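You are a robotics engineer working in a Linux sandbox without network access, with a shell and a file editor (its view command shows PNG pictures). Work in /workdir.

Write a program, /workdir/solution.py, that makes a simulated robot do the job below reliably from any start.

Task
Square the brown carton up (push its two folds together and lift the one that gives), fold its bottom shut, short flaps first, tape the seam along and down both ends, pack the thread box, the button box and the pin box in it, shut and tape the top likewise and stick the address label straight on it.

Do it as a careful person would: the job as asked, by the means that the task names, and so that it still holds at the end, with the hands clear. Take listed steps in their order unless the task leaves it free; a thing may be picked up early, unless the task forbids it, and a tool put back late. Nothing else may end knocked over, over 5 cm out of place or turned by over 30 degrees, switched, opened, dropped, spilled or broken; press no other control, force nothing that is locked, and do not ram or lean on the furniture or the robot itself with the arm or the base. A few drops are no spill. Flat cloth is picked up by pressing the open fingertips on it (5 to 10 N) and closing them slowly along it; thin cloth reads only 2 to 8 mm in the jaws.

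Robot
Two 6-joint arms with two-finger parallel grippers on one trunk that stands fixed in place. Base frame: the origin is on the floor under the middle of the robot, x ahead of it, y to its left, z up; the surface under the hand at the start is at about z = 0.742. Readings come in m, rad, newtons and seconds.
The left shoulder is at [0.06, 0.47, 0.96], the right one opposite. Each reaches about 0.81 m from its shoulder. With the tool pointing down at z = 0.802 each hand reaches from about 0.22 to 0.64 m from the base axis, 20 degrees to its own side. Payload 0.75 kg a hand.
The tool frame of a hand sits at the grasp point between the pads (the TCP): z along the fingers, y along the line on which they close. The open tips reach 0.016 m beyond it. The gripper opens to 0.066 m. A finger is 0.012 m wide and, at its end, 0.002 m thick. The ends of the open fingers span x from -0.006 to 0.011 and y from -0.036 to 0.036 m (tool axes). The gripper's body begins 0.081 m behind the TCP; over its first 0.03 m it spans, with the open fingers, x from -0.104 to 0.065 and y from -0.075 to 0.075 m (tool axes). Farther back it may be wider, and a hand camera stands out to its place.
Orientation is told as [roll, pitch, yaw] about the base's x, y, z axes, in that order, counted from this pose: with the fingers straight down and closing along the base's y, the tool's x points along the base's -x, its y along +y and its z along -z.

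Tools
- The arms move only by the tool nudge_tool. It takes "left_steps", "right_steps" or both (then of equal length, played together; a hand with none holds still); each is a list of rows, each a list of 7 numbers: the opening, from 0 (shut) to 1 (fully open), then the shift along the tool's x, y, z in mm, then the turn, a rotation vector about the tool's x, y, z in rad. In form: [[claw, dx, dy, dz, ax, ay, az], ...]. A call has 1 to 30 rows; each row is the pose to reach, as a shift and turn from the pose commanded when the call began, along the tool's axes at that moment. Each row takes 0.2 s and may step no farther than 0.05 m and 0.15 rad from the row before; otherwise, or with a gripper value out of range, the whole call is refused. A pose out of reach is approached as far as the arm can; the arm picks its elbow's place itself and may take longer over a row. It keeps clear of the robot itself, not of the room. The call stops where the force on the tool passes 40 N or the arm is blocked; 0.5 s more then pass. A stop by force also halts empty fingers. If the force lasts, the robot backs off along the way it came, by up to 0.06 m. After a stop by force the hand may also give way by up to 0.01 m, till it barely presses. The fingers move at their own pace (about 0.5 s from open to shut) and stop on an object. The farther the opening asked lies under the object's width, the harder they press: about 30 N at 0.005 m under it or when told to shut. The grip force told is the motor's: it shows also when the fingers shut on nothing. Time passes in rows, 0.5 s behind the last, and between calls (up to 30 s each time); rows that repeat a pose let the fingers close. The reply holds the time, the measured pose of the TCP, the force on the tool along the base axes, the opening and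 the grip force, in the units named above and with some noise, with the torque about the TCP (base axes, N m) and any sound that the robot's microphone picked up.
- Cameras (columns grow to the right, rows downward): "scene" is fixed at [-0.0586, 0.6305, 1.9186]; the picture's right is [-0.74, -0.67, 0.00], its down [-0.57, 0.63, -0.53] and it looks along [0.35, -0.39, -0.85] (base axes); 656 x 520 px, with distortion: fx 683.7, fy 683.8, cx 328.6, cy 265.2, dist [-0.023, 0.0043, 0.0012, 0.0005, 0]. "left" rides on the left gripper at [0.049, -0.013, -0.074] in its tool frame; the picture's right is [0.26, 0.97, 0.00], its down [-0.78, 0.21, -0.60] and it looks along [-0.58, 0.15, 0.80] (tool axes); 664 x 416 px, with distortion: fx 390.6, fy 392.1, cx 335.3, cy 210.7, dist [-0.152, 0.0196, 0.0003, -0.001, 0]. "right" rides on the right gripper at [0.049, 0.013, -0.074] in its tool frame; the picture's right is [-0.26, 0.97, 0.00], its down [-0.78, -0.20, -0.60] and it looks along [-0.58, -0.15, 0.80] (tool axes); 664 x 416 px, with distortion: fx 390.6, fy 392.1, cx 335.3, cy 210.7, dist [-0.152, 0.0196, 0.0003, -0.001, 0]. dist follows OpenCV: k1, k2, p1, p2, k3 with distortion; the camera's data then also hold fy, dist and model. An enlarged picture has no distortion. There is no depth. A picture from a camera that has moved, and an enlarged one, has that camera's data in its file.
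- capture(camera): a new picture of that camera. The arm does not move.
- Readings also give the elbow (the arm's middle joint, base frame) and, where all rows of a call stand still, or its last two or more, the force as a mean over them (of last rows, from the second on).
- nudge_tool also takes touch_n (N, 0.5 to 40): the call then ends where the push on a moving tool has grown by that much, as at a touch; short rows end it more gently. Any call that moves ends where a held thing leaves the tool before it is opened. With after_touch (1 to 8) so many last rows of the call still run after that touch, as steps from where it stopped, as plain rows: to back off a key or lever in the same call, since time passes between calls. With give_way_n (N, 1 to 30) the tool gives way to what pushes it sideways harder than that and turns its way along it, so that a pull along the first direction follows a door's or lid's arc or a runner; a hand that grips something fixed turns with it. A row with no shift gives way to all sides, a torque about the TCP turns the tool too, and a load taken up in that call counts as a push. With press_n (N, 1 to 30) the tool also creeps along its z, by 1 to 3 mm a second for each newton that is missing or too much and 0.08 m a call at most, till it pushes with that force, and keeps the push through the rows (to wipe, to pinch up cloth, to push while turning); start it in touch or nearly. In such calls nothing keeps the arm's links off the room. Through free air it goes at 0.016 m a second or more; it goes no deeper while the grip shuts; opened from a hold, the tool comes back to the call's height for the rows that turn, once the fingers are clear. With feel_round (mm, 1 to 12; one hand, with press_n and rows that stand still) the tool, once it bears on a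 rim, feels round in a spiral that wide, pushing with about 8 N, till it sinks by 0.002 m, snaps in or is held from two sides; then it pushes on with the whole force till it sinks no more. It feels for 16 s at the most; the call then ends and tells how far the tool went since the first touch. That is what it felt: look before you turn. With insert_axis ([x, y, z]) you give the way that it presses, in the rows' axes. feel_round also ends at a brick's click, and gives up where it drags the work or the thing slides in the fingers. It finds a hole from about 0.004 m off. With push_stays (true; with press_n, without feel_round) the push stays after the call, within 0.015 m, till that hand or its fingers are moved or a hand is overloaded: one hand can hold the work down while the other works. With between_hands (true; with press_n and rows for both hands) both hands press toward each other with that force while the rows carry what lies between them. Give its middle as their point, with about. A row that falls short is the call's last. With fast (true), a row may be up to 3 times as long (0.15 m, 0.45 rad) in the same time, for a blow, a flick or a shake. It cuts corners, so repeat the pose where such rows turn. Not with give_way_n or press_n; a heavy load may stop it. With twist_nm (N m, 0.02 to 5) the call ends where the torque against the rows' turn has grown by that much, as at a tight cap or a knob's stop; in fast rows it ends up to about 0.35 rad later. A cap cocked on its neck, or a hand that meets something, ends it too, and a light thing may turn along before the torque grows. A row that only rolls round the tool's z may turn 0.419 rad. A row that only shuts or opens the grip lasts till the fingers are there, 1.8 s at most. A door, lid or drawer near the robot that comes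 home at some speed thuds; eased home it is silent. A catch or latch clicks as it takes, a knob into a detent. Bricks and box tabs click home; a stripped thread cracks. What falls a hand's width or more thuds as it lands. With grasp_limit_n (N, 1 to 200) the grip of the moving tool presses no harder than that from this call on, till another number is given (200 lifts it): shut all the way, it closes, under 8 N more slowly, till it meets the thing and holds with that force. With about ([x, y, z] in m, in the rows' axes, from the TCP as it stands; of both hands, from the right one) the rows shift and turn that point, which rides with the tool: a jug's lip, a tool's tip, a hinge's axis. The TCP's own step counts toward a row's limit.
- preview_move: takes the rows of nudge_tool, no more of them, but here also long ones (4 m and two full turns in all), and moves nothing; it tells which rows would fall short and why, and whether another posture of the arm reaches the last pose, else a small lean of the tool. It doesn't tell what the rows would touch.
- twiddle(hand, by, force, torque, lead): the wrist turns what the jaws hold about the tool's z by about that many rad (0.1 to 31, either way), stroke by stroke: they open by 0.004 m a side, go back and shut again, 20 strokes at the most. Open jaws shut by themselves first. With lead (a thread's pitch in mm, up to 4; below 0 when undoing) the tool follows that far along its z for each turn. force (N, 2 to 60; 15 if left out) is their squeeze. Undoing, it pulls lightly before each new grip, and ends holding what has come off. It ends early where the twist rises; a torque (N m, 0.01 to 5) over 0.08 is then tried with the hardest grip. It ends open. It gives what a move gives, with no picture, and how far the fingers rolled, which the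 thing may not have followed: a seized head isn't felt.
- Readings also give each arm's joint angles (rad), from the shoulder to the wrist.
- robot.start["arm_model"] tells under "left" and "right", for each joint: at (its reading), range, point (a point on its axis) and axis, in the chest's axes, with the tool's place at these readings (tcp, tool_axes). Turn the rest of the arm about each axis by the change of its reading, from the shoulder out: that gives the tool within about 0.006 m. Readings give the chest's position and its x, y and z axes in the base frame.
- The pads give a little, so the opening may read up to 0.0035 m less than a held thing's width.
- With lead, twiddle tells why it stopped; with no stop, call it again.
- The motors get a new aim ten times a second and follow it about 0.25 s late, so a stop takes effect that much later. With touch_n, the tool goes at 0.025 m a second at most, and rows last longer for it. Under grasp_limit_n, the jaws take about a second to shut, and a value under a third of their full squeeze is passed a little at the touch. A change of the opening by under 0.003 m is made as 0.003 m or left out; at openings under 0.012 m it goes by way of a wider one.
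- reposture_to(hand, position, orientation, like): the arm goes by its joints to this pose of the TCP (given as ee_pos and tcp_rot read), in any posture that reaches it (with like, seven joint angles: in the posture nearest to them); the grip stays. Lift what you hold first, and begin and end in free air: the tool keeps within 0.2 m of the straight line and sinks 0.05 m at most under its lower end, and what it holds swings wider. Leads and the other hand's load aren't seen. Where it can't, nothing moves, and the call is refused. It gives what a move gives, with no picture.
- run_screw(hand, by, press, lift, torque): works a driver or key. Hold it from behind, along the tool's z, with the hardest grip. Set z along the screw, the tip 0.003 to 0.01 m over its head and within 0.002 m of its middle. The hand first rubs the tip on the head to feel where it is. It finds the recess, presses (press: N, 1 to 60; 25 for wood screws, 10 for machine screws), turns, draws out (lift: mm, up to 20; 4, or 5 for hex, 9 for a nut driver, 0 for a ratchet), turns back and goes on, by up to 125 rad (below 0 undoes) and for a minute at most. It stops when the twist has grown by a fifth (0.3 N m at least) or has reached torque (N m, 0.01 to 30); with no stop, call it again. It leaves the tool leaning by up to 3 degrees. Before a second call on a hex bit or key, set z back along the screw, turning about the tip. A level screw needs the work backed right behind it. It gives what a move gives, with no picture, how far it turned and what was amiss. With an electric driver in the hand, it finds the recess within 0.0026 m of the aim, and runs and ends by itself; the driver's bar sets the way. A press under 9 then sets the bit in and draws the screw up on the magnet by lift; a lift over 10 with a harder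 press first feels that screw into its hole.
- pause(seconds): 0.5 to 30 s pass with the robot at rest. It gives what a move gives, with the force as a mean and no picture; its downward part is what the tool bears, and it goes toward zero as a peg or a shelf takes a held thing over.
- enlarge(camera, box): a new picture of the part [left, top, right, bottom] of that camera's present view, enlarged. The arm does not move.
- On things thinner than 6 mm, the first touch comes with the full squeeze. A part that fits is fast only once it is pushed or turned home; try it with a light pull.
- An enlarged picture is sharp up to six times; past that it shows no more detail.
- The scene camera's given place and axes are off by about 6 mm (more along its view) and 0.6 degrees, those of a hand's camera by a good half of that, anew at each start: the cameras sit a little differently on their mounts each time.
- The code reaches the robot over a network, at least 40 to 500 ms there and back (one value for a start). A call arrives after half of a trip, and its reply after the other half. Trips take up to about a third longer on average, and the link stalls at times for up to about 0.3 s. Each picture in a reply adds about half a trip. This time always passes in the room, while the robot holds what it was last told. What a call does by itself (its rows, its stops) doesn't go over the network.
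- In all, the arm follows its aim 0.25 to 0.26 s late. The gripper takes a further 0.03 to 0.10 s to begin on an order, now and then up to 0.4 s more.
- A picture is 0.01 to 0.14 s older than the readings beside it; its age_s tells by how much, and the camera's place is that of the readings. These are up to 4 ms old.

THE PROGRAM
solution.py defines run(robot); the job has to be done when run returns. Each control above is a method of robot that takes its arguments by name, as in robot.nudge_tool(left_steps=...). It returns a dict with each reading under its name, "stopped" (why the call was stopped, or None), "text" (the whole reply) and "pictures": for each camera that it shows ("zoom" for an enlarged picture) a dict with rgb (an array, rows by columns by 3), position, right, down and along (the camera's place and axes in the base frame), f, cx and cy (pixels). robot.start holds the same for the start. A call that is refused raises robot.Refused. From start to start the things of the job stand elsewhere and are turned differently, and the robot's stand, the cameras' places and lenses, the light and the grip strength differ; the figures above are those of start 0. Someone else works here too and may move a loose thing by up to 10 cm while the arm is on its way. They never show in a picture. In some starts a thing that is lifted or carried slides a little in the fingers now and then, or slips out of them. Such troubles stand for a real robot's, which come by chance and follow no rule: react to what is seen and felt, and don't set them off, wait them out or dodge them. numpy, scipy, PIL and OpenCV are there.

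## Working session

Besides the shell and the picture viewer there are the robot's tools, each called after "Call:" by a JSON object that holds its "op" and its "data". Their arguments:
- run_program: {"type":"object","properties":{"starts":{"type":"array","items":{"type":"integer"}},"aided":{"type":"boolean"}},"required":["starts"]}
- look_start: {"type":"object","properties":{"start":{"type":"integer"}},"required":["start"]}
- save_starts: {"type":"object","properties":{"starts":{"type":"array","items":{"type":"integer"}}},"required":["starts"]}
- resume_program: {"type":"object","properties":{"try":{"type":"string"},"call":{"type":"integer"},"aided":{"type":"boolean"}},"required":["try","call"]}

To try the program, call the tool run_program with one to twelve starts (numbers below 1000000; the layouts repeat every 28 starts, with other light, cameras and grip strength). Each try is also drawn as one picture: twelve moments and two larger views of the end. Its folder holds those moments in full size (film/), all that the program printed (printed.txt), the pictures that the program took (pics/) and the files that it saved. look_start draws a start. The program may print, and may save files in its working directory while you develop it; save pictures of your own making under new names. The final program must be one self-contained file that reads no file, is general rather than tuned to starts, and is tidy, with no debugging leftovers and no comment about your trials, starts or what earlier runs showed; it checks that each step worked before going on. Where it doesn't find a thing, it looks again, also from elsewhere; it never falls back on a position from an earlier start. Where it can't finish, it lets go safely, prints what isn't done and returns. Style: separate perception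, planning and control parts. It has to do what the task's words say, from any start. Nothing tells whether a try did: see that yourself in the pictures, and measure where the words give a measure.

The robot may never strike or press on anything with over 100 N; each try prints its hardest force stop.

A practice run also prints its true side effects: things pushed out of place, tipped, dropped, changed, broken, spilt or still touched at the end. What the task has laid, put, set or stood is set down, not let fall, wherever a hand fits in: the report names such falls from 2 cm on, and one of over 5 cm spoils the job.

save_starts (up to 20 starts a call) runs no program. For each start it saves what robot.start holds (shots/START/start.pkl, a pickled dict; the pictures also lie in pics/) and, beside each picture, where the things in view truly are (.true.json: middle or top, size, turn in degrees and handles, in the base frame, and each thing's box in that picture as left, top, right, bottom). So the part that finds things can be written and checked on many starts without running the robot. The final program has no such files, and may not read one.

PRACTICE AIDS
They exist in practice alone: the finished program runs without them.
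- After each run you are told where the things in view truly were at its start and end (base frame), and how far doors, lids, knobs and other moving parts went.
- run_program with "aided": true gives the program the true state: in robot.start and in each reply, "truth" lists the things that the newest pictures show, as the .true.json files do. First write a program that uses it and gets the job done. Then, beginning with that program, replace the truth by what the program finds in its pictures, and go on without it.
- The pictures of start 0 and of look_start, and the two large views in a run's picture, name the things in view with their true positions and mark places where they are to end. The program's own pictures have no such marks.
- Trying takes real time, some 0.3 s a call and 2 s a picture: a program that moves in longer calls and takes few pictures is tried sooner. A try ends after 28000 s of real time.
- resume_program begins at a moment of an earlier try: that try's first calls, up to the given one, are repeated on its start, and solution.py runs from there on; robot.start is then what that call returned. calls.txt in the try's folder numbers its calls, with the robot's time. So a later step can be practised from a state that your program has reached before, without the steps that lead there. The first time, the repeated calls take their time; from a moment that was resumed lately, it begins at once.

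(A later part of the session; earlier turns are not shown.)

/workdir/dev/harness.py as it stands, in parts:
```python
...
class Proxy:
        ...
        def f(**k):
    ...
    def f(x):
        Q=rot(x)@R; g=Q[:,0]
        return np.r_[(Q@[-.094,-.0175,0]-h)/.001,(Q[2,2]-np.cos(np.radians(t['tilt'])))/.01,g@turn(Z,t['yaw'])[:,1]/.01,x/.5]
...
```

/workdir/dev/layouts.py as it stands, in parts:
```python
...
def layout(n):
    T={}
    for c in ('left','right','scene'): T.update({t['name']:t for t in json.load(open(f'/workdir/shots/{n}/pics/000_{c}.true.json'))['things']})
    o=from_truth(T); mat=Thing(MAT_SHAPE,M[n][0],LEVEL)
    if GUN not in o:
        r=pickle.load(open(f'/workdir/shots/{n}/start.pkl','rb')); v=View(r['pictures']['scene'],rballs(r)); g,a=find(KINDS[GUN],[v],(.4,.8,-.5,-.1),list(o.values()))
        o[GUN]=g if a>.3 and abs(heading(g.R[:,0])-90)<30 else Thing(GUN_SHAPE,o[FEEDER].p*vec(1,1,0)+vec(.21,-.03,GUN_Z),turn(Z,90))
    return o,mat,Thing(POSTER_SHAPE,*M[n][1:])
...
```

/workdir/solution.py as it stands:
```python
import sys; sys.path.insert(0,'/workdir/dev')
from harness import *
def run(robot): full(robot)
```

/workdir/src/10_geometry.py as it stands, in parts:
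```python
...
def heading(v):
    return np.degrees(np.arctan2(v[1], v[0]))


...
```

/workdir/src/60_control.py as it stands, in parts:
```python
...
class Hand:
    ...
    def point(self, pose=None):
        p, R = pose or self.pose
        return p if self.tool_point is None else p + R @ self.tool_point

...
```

```bash
cd /workdir; cat > dev/S <<'E'
#!/bin/bash
# S RUN [grep -v extra]: compact summary of all starts of a run
for d in runs/$1_start*; do echo "== $(basename $d) $(grep CKPT $d/log.txt | tail -1)"; grep 'Trying\|TROUBLE\|!!\|thud\|Error\|REFUSED\|NOT\|DIVERGED\|MOVED\|WRONG\|label on' $d/log.txt | sed 's/np.float64//g; s/; the commanded pose is now the measured one//' | cut -c1-170 | tail -${2:-8}; done
E
chmod +x dev/S; dev/S 076 7 | sed -n '/start1 /,/start15/p;/start16/,/start24/p'; grep -v 'recognise\|heard rip\| roll \|true' runs/076_start13/log.txt | sed 's/np.float64//g' | cut -c1-170 | tail -32
```

```text
== 076_start1 [217] CKPT trouble t=560 real=486 cpu=58
[146] Trying again, as the left hand finds no free way to [0.296 0.257 0.887].
[158] Trying again, as the left hand finds no free way to [0.296 0.258 0.887].
[170] Trying again, as the left hand finds no free way to [0.296 0.257 0.887].
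[182] Trying again, as the left hand finds no free way to [0.296 0.257 0.887].
[194] Trying again, as the left hand finds no free way to [0.296 0.257 0.887].
[206] Trying again, as the left hand finds no free way to [0.296 0.257 0.887].
[217] TROUBLE 3 the left hand finds no free way to [0.296 0.257 0.887] ['<lambda>:87', 'stand_carton:51', 'persist:26']
== 076_start13 [751] CKPT trouble t=1699 real=1603 cpu=54
[424] TAPE NOT ON
[576] !! stopped in row 21 (right hand): the force on the tool passed its limit at 40 N (the readings are from after the stop)
[576] Trying again, as stopped in row 21 (right hand): the force on the tool passed its limit at 40 N (the readings are from after the stop).
[598] !! stopped in row 21 (right hand): the force on the tool passed its limit at 40 N (the readings are from after the stop)
[598] Trying again, as stopped in row 21 (right hand): the force on the tool passed its limit at 40 N (the readings are from after the stop).
[751] !! right hand out of reach, approached as far as the arm can: row 8 (row 8: the arm would meet the robot's body; short by 0.004 m and 0.0 rad)
[751] TROUBLE 11 a hand could not follow its path ['<lambda>:87', 'stick_label:99', 'lay_label:116', 'move:167', 'send:115', '_send:219']
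== 076_start15 [342] CKPT trouble t=640 real=562 cpu=32
== 076_start16 [280] CKPT trouble t=617 real=545 cpu=62
[209] Trying again, as the left hand finds no free way to [0.305 0.201 0.887].
[221] Trying again, as the left hand finds no free way to [0.305 0.2   0.887].
[233] Trying again, as the left hand finds no free way to [0.305 0.2   0.887].
[245] Trying again, as the left hand finds no free way to [0.305 0.2   0.887].
[257] Trying again, as the left hand finds no free way to [0.305 0.2   0.887].
[269] Trying again, as the left hand finds no free way to [0.305 0.2   0.887].
[280] TROUBLE 3 the left hand finds no free way to [0.305 0.2   0.887] ['<lambda>:87', 'stand_carton:51', 'persist:26']
== 076_start21 [327] CKPT trouble t=700 real=577 cpu=41
[285] !! left hand out of reach, approached as far as the arm can: row 10 (row 10: the arm would meet the robot's body; short by 0.013 m and 0.122 rad)
[285] Trying again, as a hand could not follow its path.
[300] !! left hand out of reach, approached as far as the arm can: row 10 (row 10: the arm would meet the robot's body; short by 0.014 m and 0.14 rad)
[300] Trying again, as a hand could not follow its path.
[315] !! left hand out of reach, approached as far as the arm can: row 10 (row 10: the arm would meet the robot's body; short by 0.015 m and 0.14 rad)
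[315] Trying again, as a hand could not follow its path.
[327] TROUBLE 3 a hand could not follow its path ['<lambda>:87', 'stand_carton:51', 'persist:26']
== 076_start24 [232] CKPT trouble t=619 real=562 cpu=30
[589] track [ 0.415 -0.024  0.792] -18 [89. -0. 25.  1. 53.] 0.81
[589] fold 0.5885696937523522
[594] track [ 0.415 -0.023  0.792] -18 [89. -0. 24.  2. 54.] 0.82
[598] !! stopped in row 21 (right hand): the force on the tool passed its limit at 40 N (the readings are from after the stop); the commanded pose is now the measured one
[598] Trying again, as stopped in row 21 (right hand): the force on the tool passed its limit at 40 N (the readings are from after the stop); the commanded pose is now th
[611] track [ 0.399 -0.005  0.792] -14 [89. -0. 27.  1. 52.] 0.8
[611] fold 0.7629278934188298
[616] track [ 0.399 -0.005  0.792] -14 [89.  0. 26.  1. 55.] 0.81
[627] track [0.36  0.003 0.792] -11 [90. -2. 80. -0. 53.] 0.82
[627] fold 0.4859074367913047
[632] track [0.361 0.003 0.792] -10 [89. -2. 81.  1. 53.] 0.86
[643] track [0.362 0.002 0.792] -10 [90. -2. 80. -0. 82.] 0.83
[643] fold 0.5504517440820322
[648] track [0.363 0.002 0.792] -10 [90. -1. 81.  1. 81.] 0.85
[659] track [0.369 0.004 0.792] -14 [90. 49. 79. 83. 79.] 0.86
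[659] CKPT 9 t=1480 real=1333 cpu=52
[675] track [0.369 0.004 0.792] -13 [90. 50. 80. 93. 80.] 0.88
[679] bear [ 0.0006 -0.0001  0.0032]
[681] gun 0.68 [-0. -0. 14.] [-0. -3. -0.]
[694] bear [-0.0013  0.0019 -0.0025]
[699] prised 0.0013999999999999985 -0.02225000000000001
[701] heard snap
[705] cut True
[721] track [0.369 0.004 0.792] -13 [90. 87. 90. 87. 90.] 0.83
[721] tape [0.56 0.54 0.68 0.69 0.74 0.74 0.73 0.75 0.5  0.51]
[721] CKPT 10 t=1639 real=1525 cpu=53
[736] label 0.9641126 [ 0.001  -0.      0.0005] [-0.   0.   0.5]
[739] track [0.369 0.004 0.792] -14 [90. 86. 90. 82. 89.] 0.83
[749] bear [ 0.0015  0.0016 -0.0004]
[751] !! right hand out of reach, approached as far as the arm can: row 8 (row 8: the arm would meet the robot's body; short by 0.004 m and 0.0 rad)
[751] TROUBLE 11 a hand could not follow its path ['<lambda>:87', 'stick_label:99', 'lay_label:116', 'move:167', 'send:115', '_send:219']
[751] CKPT trouble t=1699 real=1603 cpu=54
```

```bash
cd /workdir; cat dev/shots.py dev/fake2.py; cat dev/vis.py; ls runs/076_start15 runs/076_start15/film | head -40; python3 - <<'E'
import sys; sys.path.insert(0,'/workdir/dev')
from layouts import *
import layouts
for n in range(28):
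    o,mat,po=layout(n); g=o[GUN]; h=g.point(GUN_GRASP); f=o[FEEDER]; c=o[CARTON]
    print(n,'mat',mat.p[:2].round(2),'poster',(po.p-mat.p)[:2].round(2),'handle',h[:2].round(2),round(heading(g.R[:,0])),'feeder',f.p[:2].round(2),round(heading(f.R[:,0])),'carton',c.p[:2].round(2),round(heading(c.u)))
E
```

```text
import sys; sys.path.insert(0,'/workdir/dev')
from harness import *
from vis import sheet
run=sys.argv[1]; ns=[int(a) for a in sys.argv[3:]]
S=[d for d in load_shots(run) if d['n'] in ns]
sheet([decoded(d).picture['rgb'] for d in S],int(sys.argv[2]),w=500)
print([(d['n'],d['shot'].camera) for d in S])
"""dry run with kinematics only: python3 dev/fake2.py START"""
import sys,os,pickle,json,runpy,shutil
shutil.rmtree('/tmp/fake',True); os.makedirs('/tmp/fake'); os.chdir('/tmp/fake'); sys.path.insert(0,'/workdir/dev')
from harness import *
import harness
class Robot:
    class Refused(Exception): pass
    def __init__(s,n):
        s.start=pickle.load(open(f'/workdir/shots/{n}/start.pkl','rb')); s.start['truth']=json.load(open(f'/workdir/shots/{n}/pics/000_scene.true.json'))['things']; s.r=dict(s.start); s.cmd={}; s.q={}
        for h in SIDES: H=Hand(h); H.take_reading(s.start); s.cmd[h]=H.read; s.q[h]=H.read_q
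    def _set(s,h,g=None):
        q=nearest_form(posture(h,*s.cmd[h]),s.q[h])
        if np.isnan(q).any(): return
        s.q[h]=q; q=q+Chain(h,q).weight_torques(0,ZERO)/JOINT_STIFFNESS; c=Chain(h,q)
        s.r[h+'_ee_pos']=c.p; s.r[h+'_tcp_rot']=Rotation.from_matrix(c.R@DOWN).as_euler('xyz'); s.r[h+'_joint angles']=np.insert(q*(vec(-1,1,1,-1,1,-1) if h=='left' else 1),2,0)
        if g is not None: s.r[h+'_grip_width']=.066*g
    def _out(s): return dict(s.r,text='',stopped=None,pictures={})
    def nudge_tool(s,left_steps=None,right_steps=None,**k):
        for h,rows in (('left',left_steps),('right',right_steps)):
            if rows:
                assert len(rows)<=30; p,R=s.cmd[h]
                for w in rows:
                    n=(p+R@vec(*w[1:4])/1000,R@rot(w[4:])); assert norm(n[0]-s.cmd[h][0])<.05 and norm(rotvec(n[1].T@s.cmd[h][1]))<.15 and 0<=w[0]<=1; s.cmd[h]=n; s._set(h,w[0])
        return s._out()
    def reposture_to(s,hand,position,orientation,**k): s.cmd[hand]=(vec(*position),Rotation.from_euler('xyz',orientation).as_matrix()@DOWN); s._set(hand); return s._out()
    def pause(s,**k): return s._out()
    def capture(s,camera): return dict(s._out(),pictures=s.start['pictures'])
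    def enlarge(s,camera,box): return dict(s._out(),pictures={'zoom':s.start['pictures'][camera]})
if __name__=='__main__':
    _f=Calibration.fit
    def fit(s,shots): _f(s,shots); s.errors*=0; return shots
    Calibration.fit=fit
    runpy.run_path('/workdir/solution.py')['run'](Robot(int(sys.argv[1]) if len(sys.argv)>1 else 15)); print(open('log.txt').read())
import sys; sys.path.insert(0,'/workdir/dev')
import build,pickle,json,time,glob,os; build.load()
from sol import *
np.set_printoptions(precision=4,suppress=True,linewidth=200)
def draw(view,things,others=(),hid=True):
    im=view.rgb.clip(0,255).astype('u1').copy()
    if hid: im[view.hidden>.5]=im[view.hidden>.5]//2+np.array([0,0,40],'u1')
    for t in things:
        o=Outline(t,view,[x for x in others if x is not t])
        for p,f in zip(o.pixels,o.free): cv2.circle(im,(int(p[0]*16),int(p[1]*16)),22,(255,0,255) if f else (0,255,255),-1,cv2.LINE_AA,4)
    return im
def sheet(ims,cols,w=520,h=None,out='/workdir/view/a.png'):
    h=h or int(w*.72); I=[]
    for im in ims:
        s=min(w/im.shape[1],h/im.shape[0]); x=cv2.resize(im,None,fx=s,fy=s,interpolation=cv2.INTER_AREA); c=np.zeros((h,w,3),'u1'); c[:min(h,x.shape[0]),:min(w,x.shape[1])]=x[:h,:w]; I.append(c)
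    I+=[I[0]*0]*(-len(I)%cols); cv2.imwrite(out,np.vstack([np.hstack(I[i:i+cols]) for i in range(0,len(I),cols)])[...,::-1])
def rq(r,h): return np.delete(r[h+'_joint angles'],2)*(vec(-1,1,1,-1,1,-1) if h=='left' else 1)
def rballs(r):
    b=[Chain(h,rq(r,h)).silhouette(r[h+'_grip_width']/JAW) for h in SIDES]; return np.vstack([x[0] for x in b]),np.concatenate([x[1] for x in b])
runs/076_start15:
0.pkl
1.pkl
2.pkl
3.pkl
4.pkl
calls.txt
film
film.png
log.txt
moves.pkl
pics
printed.txt
shots.pkl
solution.py
trouble.pkl

runs/076_start15/film:
00_0s.png
01_19s.png
02_62s.png
03_90s.png
04_120s.png
05_169s.png
06_219s.png
07_314s.png
08_396s.png
09_477s.png
10_618s.png
11_640s.png
0 mat [0.43 0.03] poster [0.31 0.02] handle [ 0.57 -0.36] 93 feeder [ 0.34 -0.24] 0 carton [0.41 0.12] -90
1 mat [0.4  0.08] poster [0.31 0.11] handle [ 0.57 -0.33] 83 feeder [ 0.34 -0.2 ] -13 carton [0.38 0.12] -104
2 mat [ 0.43 -0.01] poster [0.28 0.07] handle [ 0.59 -0.43] 73 feeder [ 0.32 -0.28] -20 carton [0.42 0.04] -80
3 mat [0.41 0.05] poster [0.27 0.01] handle [ 0.57 -0.41] 97 feeder [ 0.32 -0.25] 1 carton [0.39 0.11] -76
4 mat [ 0.48 -0.01] poster [0.27 0.06] handle [ 0.62 -0.45] 90 feeder [ 0.38 -0.33] 4 carton [0.47 0.04] -82
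5 mat [0.41 0.05] poster [0.2  0.08] handle [ 0.58 -0.4 ] 90 feeder [ 0.35 -0.28] 20 carton [0.47 0.1 ] -90
6 mat [0.41 0.1 ] poster [0.3  0.03] handle [ 0.57 -0.31] 94 feeder [ 0.34 -0.19] 0 carton [0.41 0.17] -90
7 mat [0.52 0.06] poster [0.25 0.16] handle [ 0.74 -0.38] 103 feeder [ 0.46 -0.25] 21 carton [0.46 0.11] -94
8 mat [0.52 0.05] poster [0.26 0.1 ] handle [ 0.75 -0.38] 86 feeder [ 0.41 -0.27] 7 carton [0.5  0.09] -96
9 mat [0.41 0.05] poster [0.3  0.03] handle [ 0.57 -0.35] 94 feeder [ 0.34 -0.24] 0 carton [0.41 0.12] -90
10 mat [0.37 0.11] poster [0.3  0.03] handle [ 0.54 -0.35] 90 feeder [ 0.31 -0.23] 2 carton [0.37 0.14] -18
11 mat [0.4  0.06] poster [ 0.3  -0.06] handle [ 0.55 -0.37] 90 feeder [ 0.32 -0.25] -24 carton [0.42 0.1 ] -102
12 mat [0.37 0.01] poster [0.28 0.04] handle [ 0.55 -0.44] 90 feeder [ 0.31 -0.33] 3 carton [0.3  0.06] -84
13 mat [0.42 0.11] poster [ 0.28 -0.02] handle [ 0.57 -0.31] 90 feeder [ 0.34 -0.19] -27 carton [0.4  0.15] 2
14 mat [0.42 0.15] poster [0.28 0.07] handle [ 0.66 -0.27] 82 feeder [ 0.31 -0.17] 1 carton [0.43 0.2 ] -111
15 mat [ 0.45 -0.01] poster [0.29 0.07] handle [ 0.6  -0.46] 110 feeder [ 0.35 -0.32] -8 carton [0.46 0.07] -90
16 mat [0.41 0.1 ] poster [0.17 0.13] handle [ 0.6  -0.34] 92 feeder [ 0.35 -0.19] -6 carton [0.43 0.17] -93
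17 mat [0.42 0.16] poster [0.26 0.12] handle [ 0.64 -0.28] 107 feeder [ 0.32 -0.18] -16 carton [0.42 0.22] -97
18 mat [0.41 0.05] poster [ 0.3  -0.03] handle [ 0.55 -0.4 ] 90 feeder [ 0.31 -0.28] 12 carton [0.42 0.08] -54
19 mat [0.43 0.07] poster [ 0.26 -0.09] handle [ 0.61 -0.36] 87 feeder [ 0.32 -0.22] -19 carton [0.39 0.09] -95
20 mat [0.41 0.06] poster [0.26 0.13] handle [ 0.56 -0.36] 90 feeder [ 0.33 -0.24] -29 carton [0.43 0.07] -111
21 mat [0.52 0.04] poster [0.22 0.05] handle [ 0.64 -0.39] 90 feeder [ 0.41 -0.27] 15 carton [0.46 0.11] -89
22 mat [0.42 0.05] poster [ 0.29 -0.01] handle [ 0.58 -0.36] 95 feeder [ 0.33 -0.28] -14 carton [0.39 0.09] -84
23 mat [0.39 0.03] poster [0.27 0.02] handle [ 0.57 -0.41] 93 feeder [ 0.34 -0.29] 0 carton [0.41 0.07] -90
24 mat [0.52 0.06] poster [ 0.29 -0.06] handle [ 0.69 -0.39] 94 feeder [ 0.41 -0.25] 4 carton [0.47 0.08] -95
25 mat [ 0.47 -0.  ] poster [ 0.31 -0.02] handle [ 0.6  -0.44] 90 feeder [ 0.37 -0.32] 16 carton [0.46 0.03] -95
26 mat [ 0.41 -0.  ] poster [0.3  0.07] handle [ 0.54 -0.44] 76 feeder [ 0.32 -0.31] -12 carton [0.44 0.05] -75
27 mat [0.42 0.05] poster [0.26 0.12] handle [ 0.61 -0.34] 103 feeder [ 0.36 -0.25] 9 carton [0.38 0.12] 8
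```

View /workdir/runs/076_start15/film.png

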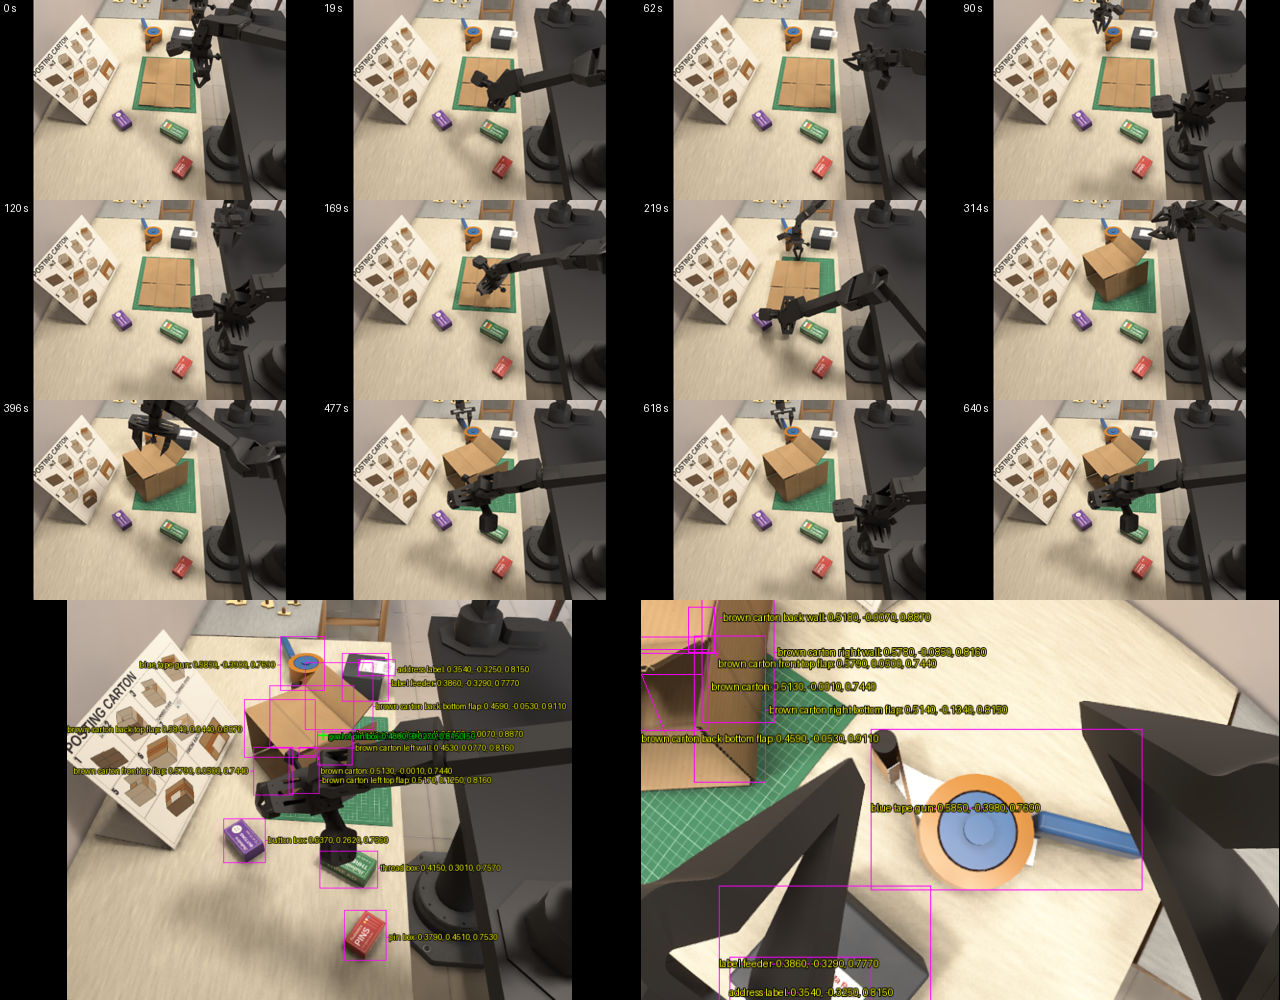

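```bash
cd /workdir; ls; ls src dev; wc -l src/*; nproc; free -g
```

```text
dev
pics
runs
shots
solution.py
src
start0
view
dev:
L
S
T
V
__pycache__
build.py
cal1.py
cal15.pkl
cal2.py
exp_label.py
fake.py
fake2.py
fitfr.py
fitk.py
harness.py
last.sh
layouts.py
lib.py
mats.pkl
model.py
mont.py
moves.py
mv.py
mz.py
packopt.py
plan.py
rect.py
shots.py
steps.py
tab.py
vis.py

src:
10_geometry.py
20_arm.py
30_vision.py
35_shapes.py
40_calibration.py
50_planning.py
55_paths.py
56_paths2.py
60_control.py
70_workplace.py
80_survey.py
82_square.py
84_close.py
86_pack.py
90_run.py
   134 src/10_geometry.py
   137 src/20_arm.py
   431 src/30_vision.py
   272 src/35_shapes.py
    87 src/40_calibration.py
   195 src/50_planning.py
   205 src/55_paths.py
   298 src/56_paths2.py
   259 src/60_control.py
   103 src/70_workplace.py
   104 src/80_survey.py
   201 src/82_square.py
   171 src/84_close.py
   132 src/86_pack.py
   120 src/90_run.py
  2849 total
2
               total        used        free      shared  buff/cache   available
Mem:               3           0           3           0           0           3
Swap:              0           0           0
```

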